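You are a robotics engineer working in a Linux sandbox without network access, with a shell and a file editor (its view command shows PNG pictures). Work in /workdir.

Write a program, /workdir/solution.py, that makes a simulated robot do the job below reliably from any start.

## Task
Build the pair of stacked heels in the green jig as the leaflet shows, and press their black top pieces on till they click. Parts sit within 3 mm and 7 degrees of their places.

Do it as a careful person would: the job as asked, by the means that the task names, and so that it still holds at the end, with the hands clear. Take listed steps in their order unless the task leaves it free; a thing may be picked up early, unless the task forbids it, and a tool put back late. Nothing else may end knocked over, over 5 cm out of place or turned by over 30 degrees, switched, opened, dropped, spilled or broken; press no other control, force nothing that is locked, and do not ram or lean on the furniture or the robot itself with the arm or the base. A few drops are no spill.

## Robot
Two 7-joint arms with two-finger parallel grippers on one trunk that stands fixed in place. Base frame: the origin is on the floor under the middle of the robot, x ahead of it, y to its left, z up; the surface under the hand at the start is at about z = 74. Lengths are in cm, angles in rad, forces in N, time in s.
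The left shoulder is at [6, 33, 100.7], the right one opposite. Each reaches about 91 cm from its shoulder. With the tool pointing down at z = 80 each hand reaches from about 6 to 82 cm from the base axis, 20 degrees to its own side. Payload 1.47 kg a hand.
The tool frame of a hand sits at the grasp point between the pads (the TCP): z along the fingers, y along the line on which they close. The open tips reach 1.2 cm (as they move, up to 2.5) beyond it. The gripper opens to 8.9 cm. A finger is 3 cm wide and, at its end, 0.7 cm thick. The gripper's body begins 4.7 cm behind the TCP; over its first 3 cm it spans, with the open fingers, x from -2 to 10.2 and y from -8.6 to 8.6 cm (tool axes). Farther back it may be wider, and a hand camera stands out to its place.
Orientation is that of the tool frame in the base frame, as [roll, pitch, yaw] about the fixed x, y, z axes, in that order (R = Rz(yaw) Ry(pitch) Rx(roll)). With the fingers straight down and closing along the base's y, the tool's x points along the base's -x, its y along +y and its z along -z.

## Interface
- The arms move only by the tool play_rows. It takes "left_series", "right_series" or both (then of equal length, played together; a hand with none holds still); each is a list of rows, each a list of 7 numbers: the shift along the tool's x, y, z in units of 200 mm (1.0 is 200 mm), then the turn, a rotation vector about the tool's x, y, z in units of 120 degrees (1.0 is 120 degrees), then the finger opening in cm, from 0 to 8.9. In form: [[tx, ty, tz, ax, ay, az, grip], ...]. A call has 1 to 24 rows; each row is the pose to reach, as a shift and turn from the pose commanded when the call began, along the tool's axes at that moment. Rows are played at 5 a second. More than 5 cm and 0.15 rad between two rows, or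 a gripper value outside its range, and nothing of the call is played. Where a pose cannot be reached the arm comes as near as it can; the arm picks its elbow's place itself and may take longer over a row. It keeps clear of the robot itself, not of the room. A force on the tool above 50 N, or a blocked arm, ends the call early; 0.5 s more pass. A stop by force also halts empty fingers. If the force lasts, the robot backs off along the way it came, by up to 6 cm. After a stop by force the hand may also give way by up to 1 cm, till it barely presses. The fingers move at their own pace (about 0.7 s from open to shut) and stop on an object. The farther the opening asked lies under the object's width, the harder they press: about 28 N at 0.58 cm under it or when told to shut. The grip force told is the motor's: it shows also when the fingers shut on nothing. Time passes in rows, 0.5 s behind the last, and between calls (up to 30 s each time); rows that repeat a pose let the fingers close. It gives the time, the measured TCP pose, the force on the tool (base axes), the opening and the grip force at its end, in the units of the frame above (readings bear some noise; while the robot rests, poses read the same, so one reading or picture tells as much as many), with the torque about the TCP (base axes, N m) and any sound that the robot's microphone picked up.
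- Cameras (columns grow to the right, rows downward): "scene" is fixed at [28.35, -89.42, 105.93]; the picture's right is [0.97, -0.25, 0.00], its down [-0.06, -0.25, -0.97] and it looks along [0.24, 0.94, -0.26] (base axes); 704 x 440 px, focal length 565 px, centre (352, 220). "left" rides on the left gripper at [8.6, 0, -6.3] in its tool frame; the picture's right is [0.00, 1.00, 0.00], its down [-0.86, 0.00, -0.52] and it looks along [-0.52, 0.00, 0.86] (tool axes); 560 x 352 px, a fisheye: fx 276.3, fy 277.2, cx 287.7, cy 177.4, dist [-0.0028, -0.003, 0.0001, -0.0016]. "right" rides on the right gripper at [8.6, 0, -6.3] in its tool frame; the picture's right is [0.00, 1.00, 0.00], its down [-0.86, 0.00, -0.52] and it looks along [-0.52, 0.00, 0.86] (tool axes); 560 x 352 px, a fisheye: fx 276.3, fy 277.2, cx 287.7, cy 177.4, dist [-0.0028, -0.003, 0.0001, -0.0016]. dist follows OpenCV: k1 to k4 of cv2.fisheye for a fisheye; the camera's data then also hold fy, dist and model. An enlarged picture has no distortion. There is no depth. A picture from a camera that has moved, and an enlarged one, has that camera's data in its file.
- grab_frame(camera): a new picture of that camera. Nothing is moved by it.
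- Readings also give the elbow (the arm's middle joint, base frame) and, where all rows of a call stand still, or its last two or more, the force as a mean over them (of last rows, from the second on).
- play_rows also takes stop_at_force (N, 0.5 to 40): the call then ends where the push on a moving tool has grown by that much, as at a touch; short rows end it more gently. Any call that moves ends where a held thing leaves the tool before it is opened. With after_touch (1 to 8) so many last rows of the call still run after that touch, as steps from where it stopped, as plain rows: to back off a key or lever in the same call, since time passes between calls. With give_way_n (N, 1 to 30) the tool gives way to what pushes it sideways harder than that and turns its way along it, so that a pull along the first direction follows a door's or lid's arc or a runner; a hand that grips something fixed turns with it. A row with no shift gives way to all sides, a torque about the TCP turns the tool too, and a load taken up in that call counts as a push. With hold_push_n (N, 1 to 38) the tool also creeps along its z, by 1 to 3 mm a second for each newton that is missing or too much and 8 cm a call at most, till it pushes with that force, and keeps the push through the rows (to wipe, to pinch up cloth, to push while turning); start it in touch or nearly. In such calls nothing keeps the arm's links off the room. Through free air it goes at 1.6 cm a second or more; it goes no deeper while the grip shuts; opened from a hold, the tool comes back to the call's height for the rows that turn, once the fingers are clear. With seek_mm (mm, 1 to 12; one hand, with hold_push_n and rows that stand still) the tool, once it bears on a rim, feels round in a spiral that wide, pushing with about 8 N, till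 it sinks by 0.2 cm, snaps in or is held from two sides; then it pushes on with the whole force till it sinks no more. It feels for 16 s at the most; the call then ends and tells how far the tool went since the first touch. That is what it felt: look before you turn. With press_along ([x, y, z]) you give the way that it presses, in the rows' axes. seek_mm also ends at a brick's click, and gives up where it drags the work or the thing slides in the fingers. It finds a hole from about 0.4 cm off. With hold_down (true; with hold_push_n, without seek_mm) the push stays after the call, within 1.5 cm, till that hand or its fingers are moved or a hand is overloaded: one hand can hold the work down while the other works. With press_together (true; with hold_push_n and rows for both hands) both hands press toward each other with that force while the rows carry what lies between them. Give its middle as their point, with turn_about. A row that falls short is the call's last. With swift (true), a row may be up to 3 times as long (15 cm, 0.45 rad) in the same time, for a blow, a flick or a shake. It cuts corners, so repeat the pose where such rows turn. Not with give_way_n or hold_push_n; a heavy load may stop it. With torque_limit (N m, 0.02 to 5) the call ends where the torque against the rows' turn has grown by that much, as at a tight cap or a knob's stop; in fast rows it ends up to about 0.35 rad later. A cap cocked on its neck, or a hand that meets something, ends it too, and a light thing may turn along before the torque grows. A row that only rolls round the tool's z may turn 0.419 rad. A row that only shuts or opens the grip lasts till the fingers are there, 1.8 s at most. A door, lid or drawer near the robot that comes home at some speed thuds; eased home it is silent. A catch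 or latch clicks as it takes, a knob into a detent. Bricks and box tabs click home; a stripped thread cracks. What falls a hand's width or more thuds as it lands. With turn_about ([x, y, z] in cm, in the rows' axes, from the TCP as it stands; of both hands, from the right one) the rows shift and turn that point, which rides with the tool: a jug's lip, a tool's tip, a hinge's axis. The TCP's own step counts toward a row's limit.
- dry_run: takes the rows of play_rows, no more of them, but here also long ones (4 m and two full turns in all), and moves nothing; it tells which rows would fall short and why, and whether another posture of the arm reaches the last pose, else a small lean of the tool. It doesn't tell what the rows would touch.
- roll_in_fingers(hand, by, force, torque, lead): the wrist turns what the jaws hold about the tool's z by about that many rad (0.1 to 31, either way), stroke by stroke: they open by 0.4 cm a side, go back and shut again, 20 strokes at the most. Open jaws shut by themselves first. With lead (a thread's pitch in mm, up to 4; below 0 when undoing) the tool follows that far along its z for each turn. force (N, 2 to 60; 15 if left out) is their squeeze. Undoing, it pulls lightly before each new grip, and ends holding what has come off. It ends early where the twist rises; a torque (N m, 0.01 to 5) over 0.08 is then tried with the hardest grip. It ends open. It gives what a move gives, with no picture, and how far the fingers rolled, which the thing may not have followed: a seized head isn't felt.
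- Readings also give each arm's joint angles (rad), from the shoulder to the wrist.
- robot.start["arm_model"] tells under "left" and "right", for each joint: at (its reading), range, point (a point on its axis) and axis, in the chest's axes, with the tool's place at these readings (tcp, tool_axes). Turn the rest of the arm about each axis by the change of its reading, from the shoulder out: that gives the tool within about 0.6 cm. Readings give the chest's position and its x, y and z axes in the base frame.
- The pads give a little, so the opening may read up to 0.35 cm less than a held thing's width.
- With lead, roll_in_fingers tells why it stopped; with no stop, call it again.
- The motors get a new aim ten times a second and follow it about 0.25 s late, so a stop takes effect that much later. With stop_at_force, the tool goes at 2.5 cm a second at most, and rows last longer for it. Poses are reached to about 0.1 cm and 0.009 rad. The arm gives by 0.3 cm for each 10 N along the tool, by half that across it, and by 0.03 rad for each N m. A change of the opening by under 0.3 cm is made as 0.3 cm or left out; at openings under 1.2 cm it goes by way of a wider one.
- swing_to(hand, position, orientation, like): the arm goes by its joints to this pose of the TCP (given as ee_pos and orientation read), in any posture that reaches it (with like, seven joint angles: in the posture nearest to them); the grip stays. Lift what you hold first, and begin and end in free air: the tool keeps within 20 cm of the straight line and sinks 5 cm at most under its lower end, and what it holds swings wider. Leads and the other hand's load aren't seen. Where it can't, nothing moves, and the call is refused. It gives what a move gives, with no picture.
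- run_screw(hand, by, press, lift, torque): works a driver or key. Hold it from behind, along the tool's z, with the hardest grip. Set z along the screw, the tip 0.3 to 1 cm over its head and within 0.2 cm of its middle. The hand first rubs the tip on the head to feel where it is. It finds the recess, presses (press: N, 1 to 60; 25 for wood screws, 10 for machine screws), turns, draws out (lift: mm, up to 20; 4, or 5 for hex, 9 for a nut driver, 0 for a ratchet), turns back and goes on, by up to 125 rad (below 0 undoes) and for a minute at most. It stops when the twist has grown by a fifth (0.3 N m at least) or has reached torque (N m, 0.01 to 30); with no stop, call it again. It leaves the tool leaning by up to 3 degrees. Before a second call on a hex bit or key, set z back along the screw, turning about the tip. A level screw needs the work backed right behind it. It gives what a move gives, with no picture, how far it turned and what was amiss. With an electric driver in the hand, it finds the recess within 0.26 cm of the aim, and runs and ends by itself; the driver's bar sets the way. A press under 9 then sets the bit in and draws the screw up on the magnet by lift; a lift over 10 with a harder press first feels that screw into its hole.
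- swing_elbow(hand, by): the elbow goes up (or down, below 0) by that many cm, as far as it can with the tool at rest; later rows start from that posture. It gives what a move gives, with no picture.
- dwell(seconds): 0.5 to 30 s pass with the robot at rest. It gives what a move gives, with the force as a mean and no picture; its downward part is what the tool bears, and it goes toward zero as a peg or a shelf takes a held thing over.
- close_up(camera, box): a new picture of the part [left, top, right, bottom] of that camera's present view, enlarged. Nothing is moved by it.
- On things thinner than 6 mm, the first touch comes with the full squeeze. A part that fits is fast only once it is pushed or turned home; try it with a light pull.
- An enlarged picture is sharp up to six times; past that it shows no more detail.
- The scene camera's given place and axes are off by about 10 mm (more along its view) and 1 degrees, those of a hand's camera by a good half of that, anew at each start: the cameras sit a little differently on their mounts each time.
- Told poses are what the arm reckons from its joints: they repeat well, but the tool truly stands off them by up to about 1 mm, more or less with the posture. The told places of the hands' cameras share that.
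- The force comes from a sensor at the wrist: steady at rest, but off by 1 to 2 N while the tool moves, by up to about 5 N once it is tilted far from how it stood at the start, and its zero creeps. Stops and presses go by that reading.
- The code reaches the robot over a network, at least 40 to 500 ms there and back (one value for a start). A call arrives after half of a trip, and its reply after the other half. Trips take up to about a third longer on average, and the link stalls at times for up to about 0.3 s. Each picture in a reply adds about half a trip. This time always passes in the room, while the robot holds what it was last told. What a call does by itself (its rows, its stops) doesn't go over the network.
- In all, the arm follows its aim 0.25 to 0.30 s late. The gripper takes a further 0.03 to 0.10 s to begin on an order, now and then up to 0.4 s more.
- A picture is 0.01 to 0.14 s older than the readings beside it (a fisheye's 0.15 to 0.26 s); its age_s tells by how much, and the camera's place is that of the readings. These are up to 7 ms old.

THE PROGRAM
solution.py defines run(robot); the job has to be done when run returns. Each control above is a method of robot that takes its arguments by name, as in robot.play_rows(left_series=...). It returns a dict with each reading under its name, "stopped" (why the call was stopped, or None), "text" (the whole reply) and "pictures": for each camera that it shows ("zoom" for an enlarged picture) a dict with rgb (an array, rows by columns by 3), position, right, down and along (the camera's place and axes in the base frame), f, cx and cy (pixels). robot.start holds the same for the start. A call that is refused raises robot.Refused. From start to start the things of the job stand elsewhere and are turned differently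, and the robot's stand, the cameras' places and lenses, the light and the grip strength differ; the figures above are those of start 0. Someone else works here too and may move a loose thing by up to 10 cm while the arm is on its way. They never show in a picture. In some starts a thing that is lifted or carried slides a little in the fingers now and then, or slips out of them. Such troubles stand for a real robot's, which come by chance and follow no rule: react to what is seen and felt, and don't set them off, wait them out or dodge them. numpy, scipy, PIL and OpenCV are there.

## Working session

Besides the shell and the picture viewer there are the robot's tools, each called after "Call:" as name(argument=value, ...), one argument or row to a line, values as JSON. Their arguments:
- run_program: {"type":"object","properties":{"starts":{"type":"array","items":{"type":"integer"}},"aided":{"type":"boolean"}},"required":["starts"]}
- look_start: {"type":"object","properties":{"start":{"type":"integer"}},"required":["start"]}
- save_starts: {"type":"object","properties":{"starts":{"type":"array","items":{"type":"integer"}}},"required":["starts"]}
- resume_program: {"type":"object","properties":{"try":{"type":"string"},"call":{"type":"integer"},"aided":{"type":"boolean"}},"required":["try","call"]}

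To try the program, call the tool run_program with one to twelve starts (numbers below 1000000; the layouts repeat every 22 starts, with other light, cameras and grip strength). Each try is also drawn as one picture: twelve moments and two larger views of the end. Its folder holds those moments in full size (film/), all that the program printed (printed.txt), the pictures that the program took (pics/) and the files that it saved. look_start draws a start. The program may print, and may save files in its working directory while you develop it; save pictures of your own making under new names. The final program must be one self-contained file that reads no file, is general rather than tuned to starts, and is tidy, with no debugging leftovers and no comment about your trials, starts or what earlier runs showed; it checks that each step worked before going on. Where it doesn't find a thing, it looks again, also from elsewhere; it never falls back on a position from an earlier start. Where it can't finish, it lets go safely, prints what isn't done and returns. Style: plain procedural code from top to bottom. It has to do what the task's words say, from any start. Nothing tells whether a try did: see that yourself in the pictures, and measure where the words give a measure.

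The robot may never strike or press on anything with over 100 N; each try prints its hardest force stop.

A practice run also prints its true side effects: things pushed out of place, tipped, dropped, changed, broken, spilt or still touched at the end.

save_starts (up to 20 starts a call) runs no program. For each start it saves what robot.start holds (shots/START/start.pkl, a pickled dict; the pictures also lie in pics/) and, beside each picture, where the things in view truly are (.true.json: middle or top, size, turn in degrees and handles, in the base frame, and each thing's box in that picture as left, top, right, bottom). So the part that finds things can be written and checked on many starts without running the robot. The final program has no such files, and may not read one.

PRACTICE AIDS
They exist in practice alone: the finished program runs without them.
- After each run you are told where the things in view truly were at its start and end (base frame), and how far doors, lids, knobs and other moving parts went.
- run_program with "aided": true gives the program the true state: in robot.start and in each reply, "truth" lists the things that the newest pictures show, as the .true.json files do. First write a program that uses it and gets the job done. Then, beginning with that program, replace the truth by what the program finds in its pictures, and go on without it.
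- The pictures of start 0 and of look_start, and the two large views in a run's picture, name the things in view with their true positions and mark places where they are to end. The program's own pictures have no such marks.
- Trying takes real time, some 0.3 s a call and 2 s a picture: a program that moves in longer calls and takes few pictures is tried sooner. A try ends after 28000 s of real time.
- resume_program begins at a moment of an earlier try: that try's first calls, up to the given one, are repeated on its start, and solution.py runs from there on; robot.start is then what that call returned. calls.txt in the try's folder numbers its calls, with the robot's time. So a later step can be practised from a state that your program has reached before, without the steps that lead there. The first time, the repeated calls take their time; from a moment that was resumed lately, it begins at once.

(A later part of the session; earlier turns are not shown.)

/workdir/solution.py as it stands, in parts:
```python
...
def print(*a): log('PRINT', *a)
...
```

View /workdir/runs/011_start3/film.png

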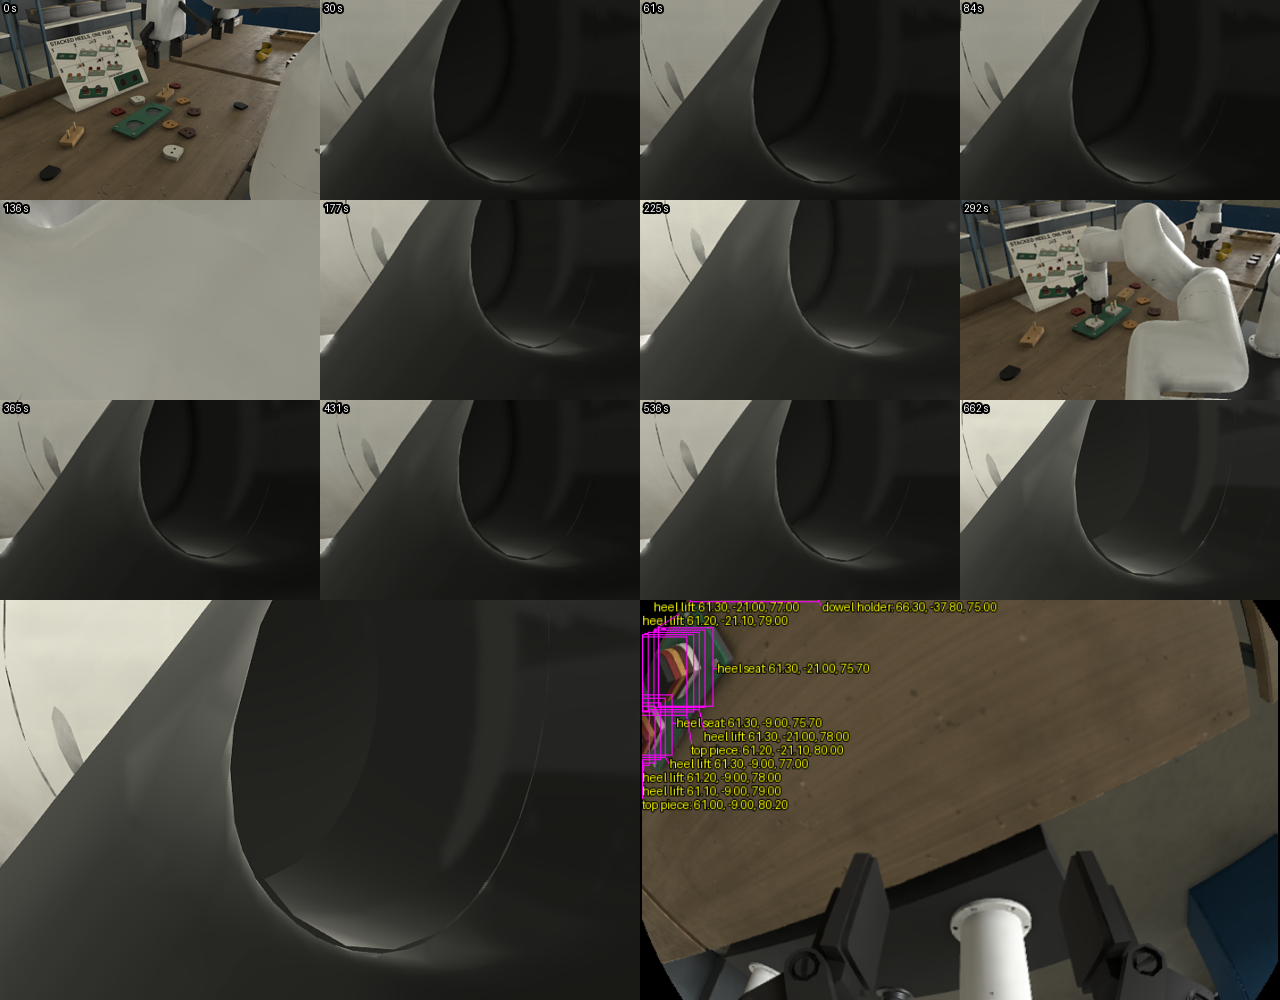

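```bash
cd /workdir; sed -n 1,48p runs/011_start9/log.txt | sed -E 's/F \[[^]]*\] gap [0-9.]* [0-9.]* //' | cut -c1-200; grep -B6 -m1 'TROUBLE' runs/011_start9/log.txt | sed -E 's/F \[[^]]*\] gap [0-9.]* [0-9.]* //'| cut -c1-330
```

```text
[0 0] [np.float64(0.44089010414950097), 0.3, 0, 1.8, 0, 1.2, np.float64(-2.7023674620733313)] [0.703, -0.218, -0.234, 2.009, -0.052, 1.347, -2.656]
[1 0]   . swing l 0 {'hand': 'left', 'position': [np.float64(43.68), np.float64(15.21), np.float64(105.63)], 'orientation': [3.14, -0.002, 3.14], 'like': [0.44089010414950097, 0.3, 0.0, 1.8, 0.0, 1.2,
[1 1] [np.float64(-0.002856552115995249), 0.3, 0, 1.8, 0, 1.2, np.float64(3.1403152074969647)] [1.803, -0.579, -1.482, 1.799, -0.585, 1.428, -2.709]
[2 1]   . swing r 0 {'hand': 'right', 'position': [np.float64(55.01), np.float64(-33.15), np.float64(102.33)], 'orientation': [3.142, 0.0, 3.14], 'like': [-0.002856552115995249, 0.3, 0.0, 1.8, 0.0, 1.
[3 8]   . play_ l 24  [41.35, 35.44, 102.85] J 0.1 -0.7 -0.3 2.6 0.1 0.9 -0.8 E 126.02 
[4 14]   . play_ l 7  [40.95, 39.99, 102.15] J -0.2 -0.8 -0.1 2.8 0.1 0.7 -0.3 E 124.22 
[6 16]   . play_ l 14  [40.87, 11.97, 102.14] J -0.1 -0.7 0.7 2.6 0.2 0.7 0.5 E 125.8 
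[8 20]   . play_ l 13  [65.93, 12.05, 102.11] J -0.4 0.3 0.9 1.8 -0.7 0.7 0.8 E 127.69 
[10 23]   . play_ l 14  [65.83, 40.04, 102.2] J -1.1 0.1 1.0 2.0 -0.1 0.5 -0.1 E 129.4 
[12 27]   . play_ l 15  [35.93, 45.96, 97.94] J -1.1 -0.6 0.6 2.5 0.3 1.2 -0.2 E 127.22 
[13 31]   . play_ r 24  [43.47, -38.75, 102.19] J 1.0 -1.0 -0.8 2.5 -1.0 1.3 1.3 E 120.2 
[14 37]   . play_ r 7  [40.93, -39.94, 102.22] J 1.0 -1.4 -0.8 2.7 -1.1 1.3 0.6 E 109.1 
[16 39]   . play_ r 14  [40.97, -11.99, 102.17] J 1.5 -0.7 -0.6 2.5 -1.0 1.1 1.3 E 126.0 
[18 43]   . play_ r 13  [65.98, -12.07, 102.25] J 2.5 -0.4 -2.0 1.8 -0.8 0.8 0.9 E 126.73 
[20 46]   . play_ r 14  [65.9, -39.97, 102.16] J 1.7 -0.4 -1.7 2.0 -0.6 0.6 0.3 E 127.21 
[22 50]   . play_ r 24  [58.87, -13.88, 90.74] J 2.5 -1.0 -1.7 1.6 -0.9 1.4 -1.7 E 116.29 
[23 62]   . play_ r 4  [58.19, -11.52, 89.75] J 2.5 -1.0 -1.7 1.7 -1.0 1.4 -1.8 E 115.89 
[25 64]   . play_ r 15  [61.83, -12.12, 84.6] J 2.7 -1.0 -1.9 1.6 -0.9 1.3 -0.7 E 115.62 
[27 68]   . play_ r 17  [57.96, -14.16, 80.74] J 2.5 -0.6 -2.3 2.2 -1.5 0.3 1.2 E 123.27 
[29 73]   . play_ r 9  [63.05, -12.37, 90.14] J 2.6 -0.7 -2.0 1.7 -0.8 1.0 0.5 E 121.19 
[31 76]   . play_ r 15  [62.24, -13.34, 84.61] J 2.8 -0.7 -2.3 1.6 -0.6 1.1 1.6 E 120.1 
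[33 81]   . play_ r 15  [61.49, -13.39, 84.58] J 2.9 -0.7 -2.4 1.7 -0.5 1.0 2.8 E 121.28 
[35 86]   . play_ r 19  [35.91, -46.0, 98.02] J 2.2 0.6 -2.7 2.5 0.2 1.2 -0.1 E 127.99 
[36 92]   . play_ l 23  [60.28, -3.27, 89.67] J -1.9 -1.1 1.9 1.2 0.9 1.5 2.0 E 113.6 
[38 97]   . play_ l 15  [61.78, -6.59, 84.67] J -2.1 -1.1 2.1 1.0 0.9 1.4 0.9 E 110.59 
[40 102]   . play_ l 17  [57.93, -4.6, 80.7] J -1.9 -0.7 2.5 1.9 1.2 0.3 -0.9 E 120.3 
[42 106]   . play_ l 9  [62.22, -7.71, 90.15] J -2.0 -0.9 2.3 1.2 0.7 1.1 -0.3 E 116.3 
[44 110]   . play_ l 15  [60.96, -7.62, 84.65] J -2.2 -1.0 2.5 1.0 0.6 1.3 -1.5 E 113.21 
[46 114]   . play_ l 15  [60.56, -7.0, 84.63] J -2.2 -0.9 2.7 1.1 0.4 1.2 -2.6 E 115.09 
[47 119] mount left (0.02 0.00 -0.59 | -0.3 0.1 -0.3) jig (61.26 -10.06 75.55 | 0.0 0.0 -90.0)
[47 119] mount right (0.38 0.25 -0.07 | 0.0 0.6 0.1) jig (61.28 -10.02 75.42 | 0.0 0.0 -90.0)
[47 119] ===== seat right 3.1 (73.25 -30.34 75.49 | -0.3 0.0 -16.8) (61.26 -16.06 76.55 | 0.0 0.0 -90.0) (0.00 0.05 1.33 | 180.0 0.0 0.0) 
[48 119]   . play_ l 24  [42.51, 31.81, 94.43] J -2.2 0.5 2.3 2.4 -0.4 1.1 -0.1 E 127.98 
[49 146]   . play_ l 10  [35.99, 45.95, 98.02] J -2.6 0.7 2.4 2.5 -0.5 1.3 0.5 E 125.32 
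[50 149]   . play_ r 19  [73.27, -30.28, 83.26] J 2.8 -1.0 -2.5 1.1 -0.6 1.2 0.6 E 113.89 
[53 153]   . play_ r 20 {'stop_at_force': 5} [73.15, -30.32, 76.77] J 2.8 -1.1 -2.4 1.2 -0.7 1.1 0.7 E 111.09 
[54 160]   . play_ r 3  [73.19, -30.33, 76.8] J 2.8 -1.1 -2.4 1.2 -0.7 1.1 0.6 E 111.0 
[55 162]   . play_ r 22  [61.23, -11.12, 84.39] J 2.9 -0.7 -2.3 1.6 -0.6 1.1 2.3 E 120.09 
[56 167] load seat (0.01 0.10 -0.06 | -0.0 -0.1 0.0) ['0.84'] [('heel seat', [61.3, -11.1, 82.3], -90.0, 0)]
[56 167] place [('pocket', '(61.28 -16.02 75.45 ', '0.80')]
[57 167]   . play_ r 23 {'stop_at_force': 5} [61.18, -16.01, 78.78] J 2.8 -0.8 -2.3 1.7 -0.7 0.9 2.3 E 118.99 
[58 173]   . play_ r 11 {'stop_at_force': 3.5} [61.19, -15.99, 77.89] J 2.8 -0.8 -2.3 1.7 -0.7 0.9 2.3 E 118.59 
[59 176]   . play_ r 2 {'stop_at_force': 5} [61.19, -15.97, 77.8] J 2.8 -0.8 -2.3 1.7 -0.7 0.9 2.3 E 118.5 
[59 177] feel seat True [-0.03  0.05 -0.02]
[60 177]   . play_ r 3  [61.19, -15.97, 77.7] J 2.8 -0.8 -2.3 1.7 -0.7 0.9 2.3 E 118.5 
[61 178]   . play_ r 7  [61.18, -16.01, 83.76] J 2.7 -0.7 -2.3 1.7 -0.6 1.0 2.3 E 121.01 
[62 180] placed seat True False (61.28 -16.02 76.42 | 0.0 0.0 -90.1) (61.23 -15.93 76.31 | 0.1 0.3 -90.3) [('heel seat', [61.2, -16.0, 75.7], -90.0, 0)]
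[62 180] ===== seat right 3.2 (56.40 8.65 75.48 | 0.0 0.1 83.1) (61.26 -4.06 76.55 | 0.0 0.0 -90.0) (0.00 0.05 1.33 | 180.0 0.0 0.0) 
[60 177]   . play_ r 3  [61.19, -15.97, 77.7] J 2.8 -0.8 -2.3 1.7 -0.7 0.9 2.3 E 118.5 
[61 178]   . play_ r 7  [61.18, -16.01, 83.76] J 2.7 -0.7 -2.3 1.7 -0.6 1.0 2.3 E 121.01 
[62 180] placed seat True False (61.28 -16.02 76.42 | 0.0 0.0 -90.1) (61.23 -15.93 76.31 | 0.1 0.3 -90.3) [('heel seat', [61.2, -16.0, 75.7], -90.0, 0)]
[62 180] ===== seat right 3.2 (56.40 8.65 75.48 | 0.0 0.1 83.1) (61.26 -4.06 76.55 | 0.0 0.0 -90.0) (0.00 0.05 1.33 | 180.0 0.0 0.0) 
[63 180]   . play_ r 24  [57.11, 4.84, 83.32] J 3.1 -1.1 -1.9 1.4 -1.0 1.3 0.1 E 111.8 
[64 186]   . play_ r 6  [56.92, 6.48, 83.39] J 3.1 -1.4 -1.5 1.3 -1.4 1.6 0.0 E 104.89 ['right hand out of reach, approached as far as the arm can: row 2 (row 2: joint 1 at its end (1 is at the shoulder); short by 0.3 cm and 0.017 rad)']
[64 188] TROUBLE the right hand did not get where it was sent (None) []
```

```bash
cd /workdir; sed -n '/===== top/,$p' runs/011_start3/log.txt | sed -E 's/ J .* E [0-9.]*//' | cut -c1-250; cat runs/011_start3/pics/000_scene.json | cut -c1-200
```

```text
[213 530] ===== top left 0.8 (65.46 24.50 75.02 | 0.1 0.1 12.8) (61.23 -9.08 80.50 | 0.0 0.0 -90.0) (0.00 -0.25 1.44 | 180.0 0.0 0.0) 
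[214 530]   . play_ r 22  [36.04, -46.04, 97.95] F [0.2, -0.4, -0.1] gap 6.84 0.1 
[215 536]   . play_ l 18  [65.49, 24.23, 83.28] F [-1.0, 0.2, 0.5] gap 6.68 0.0 
[218 541]   . play_ l 21 {'stop_at_force': 5} [65.49, 24.24, 76.44] F [-0.9, 0.0, 0.5] gap 6.68 0.1 
[219 547]   . play_ l 3  [65.5, 24.26, 76.46] F [-1.1, 0.1, 0.8] gap 4.91 23.3 
[220 549]   . play_ l 24  [60.92, -4.1, 83.84] F [-0.7, 0.5, 0.1] gap 4.91 23.2 
[221 554]   . play_ l 2  [60.92, -4.09, 83.85] F [-0.3, 0.3, 0.3] gap 4.91 23.9 
[222 555] load top (0.06 0.01 0.07 | 0.2 -0.8 -0.4) ['0.80'] [('top piece', [60.9, -4.1, 82.0], -90.0, 1)]
[222 555] place [('red', '(61.41 -9.15 79.53 |', '0.67'), ('tip', '(61.03 -7.97 80.01 |', '0.72'), ('tip', '(61.01 -10.16 80.00 ', '0.85')]
[223 555]   . play_ l 14 {'stop_at_force': 5} [61.24, -9.01, 82.79] F [-0.9, 0.4, 0.6] gap 5.07 28.1 
[224 559]   . play_ l 10 {'stop_at_force': 3.5} [61.09, -9.05, 82.06] F [-2.3, 0.4, 1.6] gap 5.07 27.9 
[224 562] feel top True [-0.08 -0.02  0.18]
[225 562]   . play_ l 5  [61.1, -9.05, 82.06] F [-4.1, 0.9, 5.1] gap 5.07 28.3 
[226 563]   . play_ l 5  [61.11, -9.07, 82.05] F [-5.5, 1.7, 7.7] gap 5.07 27.5 
[227 565]   . play_ l 5  [61.11, -9.09, 82.05] F [-6.8, 2.6, 10.4] gap 5.07 27.9 
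[228 567]   . play_ l 5  [61.13, -9.11, 82.03] F [-8.2, 3.4, 13.0] gap 5.07 27.8 
[229 568]   . play_ l 5  [61.13, -9.13, 82.03] F [-9.5, 4.4, 15.6] gap 5.07 28.3 
[230 570]   . play_ l 5  [61.14, -9.13, 82.03] F [-10.6, 5.1, 18.3] gap 5.07 27.9 
[231 572]   . play_ l 5  [61.13, -9.13, 82.02] F [-9.9, 4.8, 20.5] gap 5.07 28.0 
[232 574]   . play_ l 5  [61.14, -9.14, 82.01] F [-11.5, 5.6, 23.0] gap 5.07 28.1 
[233 575]   . play_ l 5  [61.15, -9.14, 81.99] F [-13.0, 7.2, 25.9] gap 5.07 27.9 
[234 577]   . play_ l 5  [61.15, -9.14, 81.92] F [-13.9, 7.8, 27.2] gap 5.07 27.8 
[235 579]   . play_ l 5  [61.15, -9.16, 81.89] F [-14.8, 8.5, 29.8] gap 5.07 27.9 
[236 580]   . play_ l 5  [61.17, -9.19, 81.86] F [-15.3, 8.4, 30.5] gap 5.07 27.9 
[237 582]   . play_ l 5  [61.15, -9.24, 81.66] F [-13.8, 6.8, 30.5] gap 5.07 27.4 
[238 584]   . play_ l 5  [61.17, -9.25, 81.54] F [-14.4, 7.4, 31.9] gap 5.15 27.6 
[239 586]   . play_ l 5  [61.17, -9.27, 81.49] F [-14.9, 8.1, 34.4] gap 5.2 27.8 
[240 587]   . play_ l 5  [61.19, -9.28, 81.49] F [-16.8, 8.4, 36.0] gap 5.2 28.3 
[241 589]   . play_ l 2  [61.14, -9.24, 81.54] F [-3.7, 1.3, 3.1] gap 5.2 27.9 
[242 590]   . play_ l 2  [61.13, -9.2, 81.55] F [-1.9, 0.7, 1.0] gap 5.2 27.6 
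[243 591]   . play_ l 3  [61.13, -9.2, 81.55] F [-0.8, 0.2, 0.5] gap 6.68 0.1 
[244 592]   . play_ l 7  [61.26, -9.23, 87.55] F [-0.9, 0.4, 0.5] gap 6.68 0.2 
[245 595] placed top True False (61.42 -9.07 80.50 | 0.0 0.0 -90.6) (61.33 -9.15 80.72 | -0.1 -0.3 -90.3) [('heel seat', [61.3, -9.0, 75.7], -90.0, 0), ('heel dowel', [60.9, -10.1, 77.7], 11.0, 0), ('heel dowel', [60.9, -7.9, 77.7], -124.0, 0), ('hee
[245 595] ===== top right 1.0 (35.15 -47.05 75.01 | -0.0 0.0 -107.9) (61.22 -21.08 80.50 | 0.0 0.0 -90.0) (0.00 -0.25 1.44 | 180.0 0.0 180.0) 
[246 595]   . play_ l 24  [35.9, 46.05, 97.92] F [-0.3, 0.0, 0.4] gap 6.68 0.1 
[247 600]   . play_ l 1  [35.97, 45.96, 97.91] F [-0.3, 0.1, 0.4] gap 6.68 0.0 
[248 601]   . play_ r 19  [34.95, -47.02, 83.44] F [0.3, -0.1, -0.3] gap 6.84 0.0 
[251 606]   . play_ r 21 {'stop_at_force': 5} [34.92, -47.19, 76.43] F [0.2, 0.2, 0.2] gap 6.84 0.1 
[252 612]   . play_ r 3  [34.96, -47.19, 76.45] F [0.5, 0.2, -0.2] gap 4.97 24.5 
[253 613]   . play_ r 23  [60.97, -26.09, 83.95] F [0.5, -0.3, -0.4] gap 4.97 23.5 
[254 619] load top (-0.10 0.00 0.07 | -1.2 -1.8 1.8) ['0.65', '0.67'] [('top piece', [60.9, -26.0, 82.2], -90.0, 3)]
[254 619] place [('red', '(61.53 -21.05 79.37 ', '0.75'), ('tip', '(61.16 -19.95 79.91 ', '0.80'), ('tip', '(61.12 -22.13 79.91 ', '0.78')]
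[255 619]   . play_ r 14 {'stop_at_force': 5} [61.26, -21.19, 82.76] F [0.3, 0.0, -0.4] gap 5.12 27.7 
[256 623]   . play_ r 11 {'stop_at_force': 3.5} [61.31, -21.17, 82.0] F [0.6, 0.0, 2.1] gap 5.12 27.9 
[256 626] feel top True [0.06 0.01 0.22]
[257 626]   . play_ r 5  [61.32, -21.19, 81.98] F [0.4, 0.0, 5.1] gap 5.12 28.0 
[258 627]   . play_ r 5  [61.34, -21.19, 81.82] F [-0.4, -0.1, 6.6] gap 5.12 28.0 
[259 629]   . play_ r 5  [61.34, -21.18, 81.8] F [-1.2, -0.9, 9.8] gap 5.12 28.1 
[260 631]   . play_ r 5  [61.36, -21.17, 81.8] F [-2.2, -1.2, 11.4] gap 5.12 27.6 
[261 632]   . play_ r 5  [61.43, -21.17, 81.82] F [-4.4, -1.6, 15.2] gap 5.12 27.8 
[262 634]   . play_ r 5  [61.44, -21.15, 81.81] F [-4.1, -1.1, 17.3] gap 5.12 27.4 
[263 636]   . play_ r 5  [61.47, -21.14, 81.78] F [-5.7, -1.5, 20.3] gap 5.12 27.8 
[264 638]   . play_ r 5  [61.48, -21.12, 81.77] F [-7.7, -1.9, 24.0] gap 5.07 28.1 
[265 639]   . play_ r 5  [61.51, -21.12, 81.73] F [-10.1, -1.5, 27.8] gap 5.07 27.6 
[266 641]   . play_ r 5  [61.53, -21.11, 81.71] F [-11.2, -2.1, 31.1] gap 5.07 28.1 
[267 643]   . play_ r 5  [61.53, -21.11, 81.7] F [-10.6, -1.6, 32.2] gap 5.07 27.7 
[268 644]   . play_ r 5  [61.54, -21.1, 81.68] F [-11.8, -1.9, 35.3] gap 5.07 28.3 
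[269 646]   . play_ r 5  [61.56, -21.12, 81.63] F [-13.2, -2.0, 38.6] gap 5.07 27.9 
[270 648]   . play_ r 5  [61.57, -21.12, 81.62] F [-14.8, -2.3, 42.3] gap 5.07 27.8 
[271 650]   . play_ r 2  [61.48, -21.17, 81.67] F [-1.6, 0.3, 3.5] gap 5.07 27.2 
[272 650]   . play_ r 2  [61.44, -21.17, 81.75] F [-0.6, 0.9, 2.8] gap 5.07 27.8 
[273 652]   . play_ r 3  [61.54, -21.21, 81.62] F [0.3, -0.3, -0.2] gap 6.68 0.0 
[274 653]   . play_ r 7  [61.51, -21.21, 87.68] F [0.4, -0.2, -0.3] gap 6.68 0.1 
[275 655] placed top True False (61.54 -21.05 80.42 | 0.0 0.0 -90.9) (61.62 -21.12 80.43 | 0.2 -0.3 -92.5) [('heel lift', [61.2, -21.1, 79.0], -92.0, 0), ('heel seat', [61.3, -21.0, 75.7], -90.0, 0), ('heel dowel', [60.9, -22.1, 77.7], -36.0, 2), ('h
[275 655] DONE
[276 655]   . play_ l 5  [36.01, 45.91, 98.02] F [-0.3, 0.2, 0.7] gap 6.68 0.0 
[277 657]   . play_ r 21  [35.92, -46.05, 97.81] F [0.5, -0.1, 0.0] gap 6.68 0.0 
[277 662] real time 907.2485921382904
{"position": [5.25, 56.6, 129.01], "right": [-0.8187, -0.5743, 0.0], "down": [-0.2665, 0.38, -0.8858], "along": [0.5087, -0.7251, -0.4641], "f": 604.4, "cx": 352.0, "cy": 220.0, "age_s": 0.063}
```

```bash
cd /workdir
grep -h "swing" runs/011_start9/log.txt runs/011_start3/log.txt | sed -E 's/\{.*\}//' | cut -c1-200; grep -n -i -A22 "def press\|snap" dev/e5.py | head -70; grep -B14 -A3 "heard" runs/007_start3/log.txt | cut -c1-210 | tail -42
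```

```text
[1 0]   . swing l 0  [43.68, 15.2, 105.64] F [0.0, 0.0, -0.4] gap 8.89 0.2 J 0.8 -0.2 -0.3 2.0 -0.1 1.3 -2.6 E 130.42 
[2 1]   . swing r 0  [54.98, -33.13, 102.32] F [-0.1, 0.1, 0.2] gap 8.89 0.1 J 1.2 0.1 -1.2 1.8 0.1 1.3 3.1 E 129.71 
[1 0]   . swing l 0  [38.94, 4.29, 108.96] F [0.0, 0.0, -0.1] gap 8.89 0.0 J 0.6 -0.1 0.1 1.8 0.0 1.4 -2.4 E 130.4 
[2 1]   . swing r 0  [37.68, -26.89, 108.9] F [-0.1, -0.3, 0.0] gap 8.89 0.0 J 0.8 -0.6 -0.5 2.2 -0.3 1.5 -2.7 E 127.51 
left_finger_gap: 6.68
left_finger_force: 0.1
left_joint angles: [-2.466, 0.85, 2.297, 2.442, -0.609, 1.384, 0.663]
left_elbow: [-6.9, 48.39, 122.7]
right_ee_pos: [61.1, -21.0, 82.43]
right_orientation: [3.139, 0.002, 1.593]
right_contact_force: [0.3, -0.4, 1.1]
right_moment: [0.03, 0.03, 0.02]
right_finger_gap: 5.07
right_finger_force: 27.9
right_joint angles: [0.482, 0.497, -0.3, 1.824, 0.185, 0.846, -1.501]
right_elbow: [23.01, -25.9, 
[367 666]   . play_ r 19 {'stop_at_force': 20} [61.39, -20.91, 82.41] F [0.2, -0.5, 1.8] gap 5.07 27.8 ["stopped in row 18 (right hand): the force on the tool changed by as much as was asked; the commanded pose
[367 670] pressed 20 0.30717895714057875 
[368 670]   . play_ r 19 {'stop_at_force': 30} [61.32, -20.96, 81.72] F [0.0, -0.2, 16.9] gap 5.07 27.4 ['heard: snap']
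[368 674] pressed 30 -0.382821042859419 
[369 674]   . play_ r 12 {'stop_at_force': 39} [61.33, -20.94, 81.65] F [-1.2, -2.6, 30.5] gap 5.07 27.5 
[369 677] pressed 39 -0.45282104285941216 
```

```bash
cd /workdir; for s in 3 10; do grep -E "^\[[0-9]+ [0-9]+\]" runs/007_start$s/log.txt | grep -B2 -A1 "pressed" | grep -v '^--' | sed -E 's/stopped in row ([0-9]+)[^"]*/stop \1/' | cut -c1-190; echo; done; grep -n -B12 -A10 "pressed" dev/e5.py dev/e6.py | cut -c1-170 | head -50
```

```text
[107 220] short -0.2621426614867829
[108 220]   . play_ r 13 {'stop_at_force': 12} [61.23, -19.35, 80.68] F [0.4, -0.2, 0.6] gap 0.81 27.9 ["stop 10"]
[108 222] pressed 12 -0.28214266148677325 
[109 222]   . play_ r 13 {'stop_at_force': 25} [61.26, -19.3, 80.53] F [-5.8, -0.4, 17.4] gap 0.81 28.4 
[109 226] pressed 25 -0.43214266148677893 
[111 226]   . play_ r 3  [61.28, -19.29, 80.53] F [0.2, -0.4, 0.0] gap 1.95 0.2 
[129 260] short -0.29025442733867235
[130 260]   . play_ r 13 {'stop_at_force': 12} [60.7, -22.84, 80.71] F [0.2, -0.2, 0.4] gap 0.81 27.8 ["stop 9"]
[130 262] pressed 12 -0.2802544273386758 
[131 262]   . play_ r 13 {'stop_at_force': 25} [60.77, -22.79, 80.53] F [-6.1, 0.3, 17.4] gap 0.81 28.1 
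[131 266] pressed 25 -0.4602544273386684 
[133 266]   . play_ r 3  [60.73, -22.83, 80.54] F [0.1, -0.1, -0.2] gap 1.95 0.1 
[155 305] short -0.6426695789639808
[156 305]   . play_ l 9 {'stop_at_force': 12} [60.64, -7.38, 80.34] F [-0.8, -0.1, 0.7] gap 0.81 28.2 ["stop 9"]
[156 308] pressed 12 -0.6426695789639751 
[157 308]   . play_ l 9 {'stop_at_force': 25} [60.64, -7.4, 80.33] F [-2.6, 1.9, 12.2] gap 0.81 28.2 
[157 311] pressed 25 -0.6526695789639803 
[159 311]   . play_ l 3  [60.61, -7.39, 80.34] F [-0.4, 0.0, 0.4] gap 1.95 0.1 
[180 345] short -0.5393174375104252
[181 345]   . play_ l 10 {'stop_at_force': 12} [61.13, -10.88, 80.4] F [-3.8, 2.1, 11.3] gap 0.81 28.2 
[181 348] pressed 12 -0.6093174375104127 
[182 348]   . play_ l 10 {'stop_at_force': 25} [61.16, -11.08, 80.24] F [-3.0, 0.0, 17.9] gap 0.81 28.2 
[182 350] pressed 25 -0.7693174375104235 
[184 350]   . play_ l 3  [61.21, -11.1, 80.24] F [-0.7, 0.2, 0.4] gap 1.95 0.1 
[337 605] short 0.6923547144798363
[338 605]   . play_ l 22 {'stop_at_force': 12} [61.07, -9.23, 82.63] F [-0.4, 0.1, 2.2] gap 4.91 18.0 ["stop 13"]
[338 608] pressed 12 0.6123547144798351 time: 608.1
[339 608]   . play_ l 22 {'stop_at_force': 20} [61.31, -9.35, 82.52] F [-0.3, 1.1, 3.5] gap 4.91 16.1 ["stop 21"]
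[339 613] pressed 20 0.5023547144798357 
[340 613]   . play_ l 21 {'stop_at_force': 30} [61.32, -9.3, 82.25] F [-2.0, 2.7, 23.8] gap 4.99 17.3 
[340 618] pressed 30 0.23235471447983969 
[341 618]   . play_ l 18 {'stop_at_force': 39} [60.8, -9.84, 81.42] F [-5.6, -4.0, 33.7] gap 4.99 20.7 
[341 623] pressed 39 -0.5976452855201586 
[343 623]   . play_ l 3  [60.92, -9.88, 81.58] F [-0.6, 0.0, 0.5] gap 6.68 0.1 
[365 662] short 0.35717895714057873
[366 662]   . play_ r 19 {'stop_at_force': 12} [61.1, -21.0, 82.43] F [0.3, -0.4, 1.1] gap 5.07 27.9 ["stop 12"]
[366 666] pressed 12 0.327178957140589 time: 665.5
[367 666]   . play_ r 19 {'stop_at_force': 20} [61.39, -20.91, 82.41] F [0.2, -0.5, 1.8] gap 5.07 27.8 ["stop 18"]
[367 670] pressed 20 0.30717895714057875 
[368 670]   . play_ r 19 {'stop_at_force': 30} [61.32, -20.96, 81.72] F [0.0, -0.2, 16.9] gap 5.07 27.4 ['heard: snap']
[368 674] pressed 30 -0.382821042859419 
[369 674]   . play_ r 12 {'stop_at_force': 39} [61.33, -20.94, 81.65] F [-1.2, -2.6, 30.5] gap 5.07 27.5 
[369 677] pressed 39 -0.45282104285941216 
[371 677]   . play_ r 3  [61.24, -20.99, 81.72] F [0.4, -0.3, -0.2] gap 6.68 0.1 

[106 217] short -0.5599845857772067
[107 217]   . play_ r 10 {'stop_at_force': 12} [61.15, 7.99, 80.29] F [-2.4, -1.3, 10.5] gap 0.8 27.9 
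[107 220] pressed 12 -0.7099845857771925 
[108 220]   . play_ r 8 {'stop_at_force': 25} [61.27, 8.22, 80.18] F [-2.3, 0.5, 17.2] gap 0.8 27.9 
[108 223] pressed 25 -0.8199845857771919 
[110 223]   . play_ r 3  [61.25, 8.23, 80.18] F [-0.2, -0.1, -0.2] gap 1.96 0.1 
[131 261] short -0.5768429215760221
[132 261]   . play_ r 10 {'stop_at_force': 12} [60.66, 4.49, 80.26] F [-2.9, -1.6, 10.9] gap 0.8 27.6 
[132 264] pressed 12 -0.6868429215760159 
[133 264]   . play_ r 9 {'stop_at_force': 25} [60.8, 4.73, 80.11] F [-2.1, 0.1, 17.3] gap 0.8 27.7 
[133 266] pressed 25 -0.8368429215760216 
[135 266]   . play_ r 3  [60.78, 4.71, 80.1] F [-0.1, -0.2, 0.0] gap 1.96 0.1 
[157 308] short 0.5243427724835442
[158 308]   . play_ l 21 {'stop_at_force': 12} [60.94, -8.03, 81.33] F [-1.1, 0.1, 0.4] gap 0.8 27.8 ["stop 13"]
[158 311] pressed 12 0.3643427724835533 
[159 311]   . play_ l 19 {'stop_at_force': 25} [61.01, -7.97, 80.88] F [-2.5, 1.2, 17.1] gap 0.84 27.6 
[159 316] pressed 25 -0.08565722751644955 
[161 316]   . play_ l 3  [60.99, -7.94, 80.9] F [-1.0, 0.0, -0.3] gap 1.96 0.1 
[177 346] short 0.5370314438362499
[178 346]   . play_ l 21 {'stop_at_force': 12} [60.44, -4.6, 81.48] F [-0.8, 0.4, 0.4] gap 0.8 27.1 ["stop 12"]
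[178 349] pressed 12 0.4770314438362533 
[179 349]   . play_ l 20 {'stop_at_force': 25} [60.59, -4.65, 80.8] F [-3.0, 1.4, 17.2] gap 0.8 27.4 
[179 354] pressed 25 -0.20296855616375353 
[181 354]   . play_ l 3  [60.57, -4.65, 80.76] F [-1.2, 0.0, -0.1] gap 1.96 0.0 
[330 633] short 0.33001140419986824
[331 633]   . play_ r 19 {'stop_at_force': 12} [61.39, -5.99, 82.4] F [-0.9, -0.5, 1.5] gap 5.08 19.8 ["stop 14"]
[331 636] pressed 12 0.28001140419986825 time: 636.3
[332 636]   . play_ r 19 {'stop_at_force': 20} [61.66, -5.98, 82.28] F [0.7, -1.4, 20.7] gap 5.08 19.0 
[332 641] pressed 20 0.1600114041998637 
[333 641]   . play_ r 18 {'stop_at_force': 30} [61.16, -5.97, 81.06] F [1.6, -1.7, 25.8] gap 5.04 26.4 ['heard: snap']
[333 645] pressed 30 -1.0599885958001352 
[334 645]   . play_ r 5 {'stop_at_force': 39} [61.14, -5.95, 80.93] F [0.8, -1.7, 29.9] gap 5.04 26.5 
[334 647] pressed 39 -1.1899885958001306 
[336 647]   . play_ r 3  [61.13, -5.94, 81.0] F [-0.1, -0.1, -0.2] gap 6.68 0.0 
[357 684] short -0.3445529805274788
[358 684]   . play_ r 12 {'stop_at_force': 12} [61.01, 6.12, 80.77] F [0.2, -0.3, -0.4] gap 4.38 0.1 
[358 687] pressed 12 -1.42455298052748 time: 687.2
[359 687]   . play_ r 1 {'stop_at_force': 20} [61.06, 6.02, 80.72] F [-0.2, -0.3, 0.0] gap 4.38 0.0 
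[359 688] pressed 20 -1.474552980527477 
[360 688]   . play_ r 1 {'stop_at_force': 30} [60.89, 6.1, 80.71] F [0.1, -0.2, -0.1] gap 4.38 0.0 
[360 689] pressed 30 -1.4845529805274822 
[361 689]   . play_ r 2 {'stop_at_force': 39} [61.02, 6.12, 80.6] F [0.0, -0.3, -0.2] gap 4.38 0.0 
[361 690] pressed 39 -1.5945529805274816 
[363 690]   . play_ r 3  [61.03, 6.12, 80.62] F [-0.1, -0.1, -0.1] gap 6.68 0.1 

dev/e5.py-101-            log('tip', ps(guess), ps(T), '%.2f' % s); tips.append(T[:3, 3])
dev/e5.py-102-        goal = flat(*P[:2, 3], goal[2, 3], yaw_of(P))
dev/e5.py-103-    tool = goal @ inverse(held)
dev/e5.py-104-    enter = {'seat': POCKET_DEPTH, 'dowel': DOWEL_SUNK}.get(kind, places('dowel')[0][2, 3] - goal[2, 3] + HEIGHT[kind])
dev/e5.py-105-    line(hand, raised(tool, rise), 1.5)
dev/e5.py-106-    line(hand, raised(tool, enter + 0.5), 1.0); settle(hand, raised(tool, enter + 0.5))
dev/e5.py-107-    log('above', ps(inverse(raised(tool, enter + 0.5)) @ tool_now(hand)))
dev/e5.py-108-    short = lower(hand, raised(tool, -0.6 if kind == 'dowel' else -0.2), 5)
dev/e5.py-109-    log('short', short - (0.6 if kind == 'dowel' else 0.2))
dev/e5.py-110-    if kind in ('dowel', 'top'):
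dev/e5.py-111-        for f in (12, 25) if kind == 'dowel' else (12, 20, 30, 39):
dev/e5.py-112-            short = lower(hand, raised(tool, -1.5), f, 0.1)
dev/e5.py:113:            log('pressed', f, short - 1.5, world['reading']['text'][:600] if kind == 'top' and f == 12 else '')
dev/e5.py-114-        close_view(hand, corners(kind, goal))
dev/e5.py-115-    set_grip(hand, move['width'] + move['spare'])
dev/e5.py-116-    line(hand, raised(tool_now(hand), 6), 1.0)
dev/e5.py-117-    view = close_view(hand, np.vstack([corners(kind, goal), corners('seat', raised(pocket, 1.1))]))
dev/e5.py-118-    T, s = fit(view, 'tip' if kind == 'dowel' else kind, goal, (0.3, 0.3, 0.3, 0.05, 0.05, 0.001 if kind == 'dowel' else 0.05), 0.4)
dev/e5.py-119-    log('placed', kind, ps(goal), ps(T), '%.2f' % s, tr(T))
dev/e5.py-120-
dev/e5.py-121-def run(robot):
dev/e5.py-122-    begin(robot)
dev/e5.py-123-    survey()
```

```bash
cd /workdir; grep -h "placed top" runs/007_start*/log.txt | cut -c1-100; grep -h "placed top" runs/007_start*/log.txt runs/011_start3/log.txt| grep -o "('top piece'[^)]*)\|top piece[^)]*)" | head; cat > dev/probe1.py <<'E'
import numpy as np
def run(robot):
    h = 'right'
    def show(tag, r):
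        odd = [l[:110] for l in r['text'].split('\n') if l and (not l.startswith(('time', 'left', 'right', 'chest', 'truth')) or ' hand ' in l)]
        print(tag, r.get('time'), r.get(h + '_ee_pos'), r.get(h + '_contact_force'), r.get(h + '_finger_gap'), odd)
    def tops():
        r = robot.grab_frame(camera=h)
        print([(t['centre'], t['yaw'], t['tilt'], t['foot_top_z']) for t in r['truth'] if t['name'] == 'top piece'], 'heard' in r['text'])
    tops()
    for f in (6, 12, 20, 30, 38):
        show(f, robot.play_rows(right_series=[[0, 0, 0, 0, 0, 0, 4.3]] * 24, hold_push_n=f, give_way_n=2))
        tops()
E
cp dev/probe1.py solution.py
```

```text
[338 652] placed top (61.26 -5.93 80.68 | 0.0 0.0 -87.9) (61.24 -5.89 80.55 | -0.1 -0.1 -88.5) 0.83 
[365 695] placed top (61.22 6.20 80.68 | 0.0 0.0 -90.1) (61.21 6.18 80.72 | -0.1 -1.9 -88.5) 0.24 [(
[345 628] placed top (61.35 -9.06 80.65 | 0.0 0.0 -89.0) (61.47 -9.02 80.70 | -3.8 -3.4 -87.0) 0.31 
[373 682] placed top (61.17 -20.91 80.65 | 0.0 0.0 -88.6) (61.44 -20.98 80.50 | 0.1 -0.1 -88.8) 0.78
('top piece', [60.9, -6.0, 80.1], -88.0, 0)
('top piece', [61.1, -8.0, 79.3], -75.0, 53)
('top piece', [61.0, -21.0, 80.1], -89.0, 0)
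('top piece', [61.0, -9.0, 80.2], -90.0, 0)
('top piece', [61.2, -21.1, 80.0], -93.0, 0)
```

Call:
resume_program(
  try="011_start3",
  call=256,
  aided=true,
)

```text
start 3: the program ran to its end; ended at 655 s after 11 calls; force stops 0; side effects: heel small1 is still touched; heel top2 is still touched; picture: runs/012_start3/film.png
truly, at the start (base frame, cm): heel seat middle [41.4, -3.9, 74.7], turned -82.0 degrees; heel dowel middle [73.2, 10.7, 76.9], turned -64.0 degrees; heel dowel middle [75.4, 6.2, 76.9], turned -64.0 degrees; heel lift middle [42.7, -17.0, 74.5], turned 165.0 degrees; heel lift middle [50.8, -17.3, 74.5], turned -15.0 degrees; heel lift middle [74.1, -14.1, 74.5], turned -104.0 degrees; heel seat middle [73.0, -26.7, 74.7], turned 157.0 degrees; heel dowel middle [65.9, -35.3, 76.9], turned -82.0 degrees; heel dowel middle [66.6, -40.2, 76.9], turned -82.0 degrees; heel lift middle [48.1, -31.3, 74.5], turned 22.0 degrees; heel lift middle [57.0, -37.2, 74.5], turned -115.0 degrees; heel lift middle [67.6, -49.4, 74.5], turned 81.0 degrees; top piece middle [65.5, 24.3, 74.5], turned 12.0 degrees; top piece middle [34.8, -47.0, 74.5], turned -107.0 degrees
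truly, at the end (base frame, cm): heel seat middle [61.3, -9.0, 75.7], turned -90.0 degrees; heel dowel middle [60.9, -10.1, 77.7], turned 11.0 degrees; heel dowel middle [60.9, -7.9, 77.7], turned -124.0 degrees; heel lift middle [61.3, -9.0, 77.0], turned -89.0 degrees; heel lift middle [61.2, -9.0, 78.0], turned -90.0 degrees; heel lift middle [61.3, -21.0, 79.0], turned -92.0 degrees; heel seat middle [61.3, -21.0, 75.7], turned -91.0 degrees; heel dowel middle [61.0, -22.1, 77.7], turned -35.0 degrees; heel dowel middle [61.0, -19.9, 77.7], turned -148.0 degrees; heel lift middle [61.3, -21.0, 77.0], turned -91.0 degrees; heel lift middle [61.3, -21.0, 78.0], turned -92.0 degrees; heel lift middle [61.1, -9.0, 79.0], turned -91.0 degrees; top piece middle [61.0, -9.0, 80.2], turned -90.0 degrees; top piece middle [61.3, -20.9, 80.0], turned -92.0 degrees; dowel holder middle [66.3, -37.8, 75.0], turned -82.0 degrees; leaflet middle [94.3, -26.5, 87.3], turned -98.0 degrees
[([61.0, -9.0, 80.2], -90.0, 0, [79.7, 80.7]), ([61.3, -21.1, 80.2], -92.0, 1, [79.6, 80.8])] False
6 631.4 [61.31, -21.24, 81.94] [0.1, 0.1, 5.8] 5.12 []
[([61.0, -9.0, 80.2], -90.0, 0, [79.7, 80.7]), ([61.3, -21.1, 80.2], -92.0, 1, [79.6, 80.7])] False
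12 637.2 [61.36, -21.18, 81.84] [-0.4, -0.4, 11.3] 5.12 []
[([61.0, -9.0, 80.2], -90.0, 0, [79.7, 80.7]), ([61.4, -21.0, 80.0], -92.0, 1, [79.5, 80.6])] False
20 642.9 [61.35, -21.16, 81.79] [-1.1, -0.6, 19.3] 5.07 []
[([61.0, -9.0, 80.2], -90.0, 0, [79.7, 80.7]), ([61.4, -21.0, 80.0], -92.0, 0, [79.5, 80.5])] False
30 648.6 [61.4, -21.11, 81.67] [-0.9, -1.4, 29.8] 5.07 []
[([61.0, -9.0, 80.2], -90.0, 0, [79.7, 80.7]), ([61.4, -21.0, 80.0], -92.0, 0, [79.5, 80.5])] False
38 654.3 [61.42, -21.04, 81.54] [2.4, -0.4, 36.5] 5.12 []
[([61.0, -9.0, 80.2], -90.0, 0, [79.7, 80.7]), ([61.3, -20.9, 80.0], -92.0, 0, [79.5, 80.5])] False
```

```bash
cd /workdir; grep -c heard runs/007_start*/log.txt; cat > dev/probe1.py <<'E'
import numpy as np
from scipy.spatial.transform import Rotation as Ro
def run(robot):
    h = 'right'; last = {}
    def show(tag, r):
        odd = [l[:110] for l in r['text'].split('\n') if l and (not l.startswith(('time', 'left', 'right', 'chest', 'truth')) or ' hand ' in l)]
        print(tag, r.get('time'), r.get(h + '_ee_pos'), r.get(h + '_contact_force'), r.get(h + '_finger_gap'), odd); last.update(r)
    def tops():
        r = robot.grab_frame(camera=h)
        print('   ', [(t['name'][5:9], t['foot_top_z'][0]) for t in r['truth'] if abs(t['centre'][0] - 61) < 1.5 and abs(t['centre'][1] - last[h + '_ee_pos'][1]) < 3], 'heard' in r['text'])
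    def go(p, g, n=8, **k):
        R = Ro.from_euler('xyz', last[h + '_orientation']).as_matrix(); d = R.T @ (np.array(p) - last[h + '_ee_pos']) / 20
        show('go', robot.play_rows(right_series=[[*map(float, d * min(1, (i + 1) / n)), 0, 0, 0, g] for i in range(n + 2)], **k))
    show(14, robot.play_rows(right_series=[[0, 0, 0, 0, 0, 0, 4.3]] * 24, hold_push_n=16, give_way_n=2)); tops()
    p = np.array(last[h + '_ee_pos'])
    go(p + (0, 0, 0.4), 4.3); tops()
    go(p + (0, 0, 0.1), 4.3); tops()
    go(p + (0, 0, 0.1), 6.5); 
    go(p + (0, 0, 6), 6.5); 
    go((60.95, -9.0, 86), 0); tops()
    go((60.95, -9.0, 83.0), 0, 20, stop_at_force=3); tops()
    for f in (6, 12, 20, 30, 38):
        show(f, robot.play_rows(right_series=[[0, 0, 0, 0, 0, 0, 0]] * 20, hold_push_n=f, give_way_n=2))
        tops()
E
cp dev/probe1.py solution.py
```

```text
runs/007_start10/log.txt:1
runs/007_start3/log.txt:1
```

Call:
resume_program(
  try="011_start3",
  call=256,
  aided=true,
)

```text
start 3: the program ran to its end; ended at 676 s after 22 calls; force stops 0; side effects: heel top1 is still touched; picture: runs/013_start3/film.png
truly, at the start (base frame, cm): heel seat middle [41.4, -3.9, 74.7], turned -82.0 degrees; heel dowel middle [73.2, 10.7, 76.9], turned -64.0 degrees; heel dowel middle [75.4, 6.2, 76.9], turned -64.0 degrees; heel lift middle [42.7, -17.0, 74.5], turned 165.0 degrees; heel lift middle [50.8, -17.3, 74.5], turned -15.0 degrees; heel lift middle [74.1, -14.1, 74.5], turned -104.0 degrees; heel seat middle [73.0, -26.7, 74.7], turned 157.0 degrees; heel dowel middle [65.9, -35.3, 76.9], turned -82.0 degrees; heel dowel middle [66.6, -40.2, 76.9], turned -82.0 degrees; heel lift middle [48.1, -31.3, 74.5], turned 22.0 degrees; heel lift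 middle [57.0, -37.2, 74.5], turned -115.0 degrees; heel lift middle [67.6, -49.4, 74.5], turned 81.0 degrees; top piece middle [65.5, 24.3, 74.5], turned 12.0 degrees; top piece middle [34.8, -47.0, 74.5], turned -107.0 degrees
truly, at the end (base frame, cm): heel seat middle [61.3, -9.0, 75.7], turned -90.0 degrees; heel lift middle [61.3, -9.0, 77.0], turned -90.0 degrees; heel lift middle [61.2, -9.0, 78.0], turned -90.0 degrees; heel lift middle [61.2, -21.0, 79.0], turned -92.0 degrees; heel seat middle [61.3, -21.0, 75.7], turned -91.0 degrees; heel lift middle [61.3, -21.0, 77.0], turned -91.0 degrees; heel lift middle [61.3, -21.0, 78.0], turned -91.0 degrees; heel lift middle [61.1, -9.0, 79.0], turned -91.0 degrees; top piece middle [61.0, -9.0, 80.0], turned -90.0 degrees; top piece middle [61.2, -21.0, 80.0], turned -92.0 degrees; dowel holder middle [74.3, 8.5, 75.0], turned -64.0 degrees; leaflet middle [94.3, -26.5, 87.3], turned -98.0 degrees
14 631.2 [61.39, -21.15, 81.81] [-1.6, -0.2, 15.3] 5.12 []
    [('lift', 78.5), ('seat', 75.0), ('lift', 76.5), ('lift', 77.5), ('iece', 79.5)] False
go 634.1 [61.36, -21.15, 81.84] [0.9, 0.3, 10.3] 5.12 []
    [('lift', 78.5), ('seat', 75.0), ('lift', 76.5), ('lift', 77.5), ('iece', 79.5)] False
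go 637.0 [61.33, -21.16, 81.81] [0.4, -0.1, 9.1] 5.12 []
    [('lift', 78.5), ('seat', 75.0), ('lift', 76.5), ('lift', 77.5), ('iece', 79.5)] False
go 641.0 [61.17, -21.19, 81.37] [0.6, 0.1, -0.1] 6.47 []
go 643.7 [61.42, -21.12, 87.78] [0.4, -0.3, -0.2] 6.47 []
go 646.4 [60.98, -9.01, 85.98] [0.5, -0.2, 0.1] 0.0 []
    [('seat', 75.0), ('lift', 76.5), ('lift', 77.5), ('lift', 78.5), ('iece', 79.7)] False
go 651.4 [60.99, -9.03, 83.18] [0.4, -0.3, 0.7] 0.0 ['stopped in row 21 (right hand): the force on the tool changed by as much as was asked; the commanded pose now ']
    [('seat', 75.0), ('lift', 76.5), ('lift', 77.5), ('lift', 78.5), ('iece', 79.7)] False
6 656.4 [61.02, -9.02, 83.15] [-1.1, -0.8, 7.3] 0.0 []
    [('seat', 75.0), ('lift', 76.5), ('lift', 77.5), ('lift', 78.5), ('iece', 79.6)] False
12 661.3 [61.06, -8.93, 83.12] [-0.7, 0.1, 11.5] 0.0 []
    [('seat', 75.0), ('lift', 76.5), ('lift', 77.5), ('lift', 78.5), ('iece', 79.6)] False
20 666.2 [61.04, -8.94, 83.11] [-0.4, -0.2, 19.8] 0.0 []
    [('seat', 75.0), ('lift', 76.5), ('lift', 77.5), ('lift', 78.5), ('iece', 79.6)] False
30 671.1 [61.02, -8.9, 83.08] [-1.4, -1.2, 30.1] 0.0 []
    [('seat', 75.0), ('lift', 76.5), ('lift', 77.5), ('lift', 78.5), ('iece', 79.6)] False
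38 676.0 [61.0, -8.91, 82.99] [-0.9, -0.7, 38.2] 0.0 ['heard: snap']
    [('seat', 75.0), ('lift', 76.5), ('lift', 77.5), ('lift', 78.5), ('iece', 79.5)] False
```

```bash
cd /workdir
cat > dev/probe1.py <<'E'
import numpy as np
from scipy.spatial.transform import Rotation as Ro
def run(robot):
    h = 'right'; last = dict(robot.start)
    def show(tag, r):
        odd = [l[:30] + '..' + l[88:200] for l in r['text'].split('\n') if l and (not l.startswith(('time', 'left', 'right', 'chest', 'truth')) or ' hand ' in l)]
        print(tag, r.get(h + '_ee_pos'), r.get(h + '_contact_force'), r.get(h + '_finger_gap'), odd); last.update(r)
    def tops():
        r = robot.grab_frame(camera=h)
        print('   ', [(t['name'][5:9], t['centre'][:2], t['yaw'], t['foot_top_z'][0]) for t in r['truth'] if abs(t['centre'][0] - 61) < 1.5 and abs(t['centre'][1] - last[h + '_ee_pos'][1]) < 3 and t['name'][5:9] in ('seat', 'iece')])
    def by(d, g, n=8, **k):
        R = Ro.from_euler('xyz', last[h + '_orientation']).as_matrix(); d = R.T @ np.array(d) / 20
        show('go', robot.play_rows(right_series=[[*map(float, d * min(1, (i + 1) / n)), 0, 0, 0, g] for i in range(n + 2)], **k))
    for k in range(4):
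        by((-0.1, 0.03, 0.25), 4.3, 2); tops()
        by((0, 0, -2), 4.3, 20, stop_at_force=14); tops()
    for f in (20, 30, 38):
        show(f, robot.play_rows(right_series=[[0, 0, 0, 0, 0, 0, 4.3]] * 20, hold_push_n=f, give_way_n=2))
        tops()
E
cp dev/probe1.py solution.py
```

```text
(no output)
```

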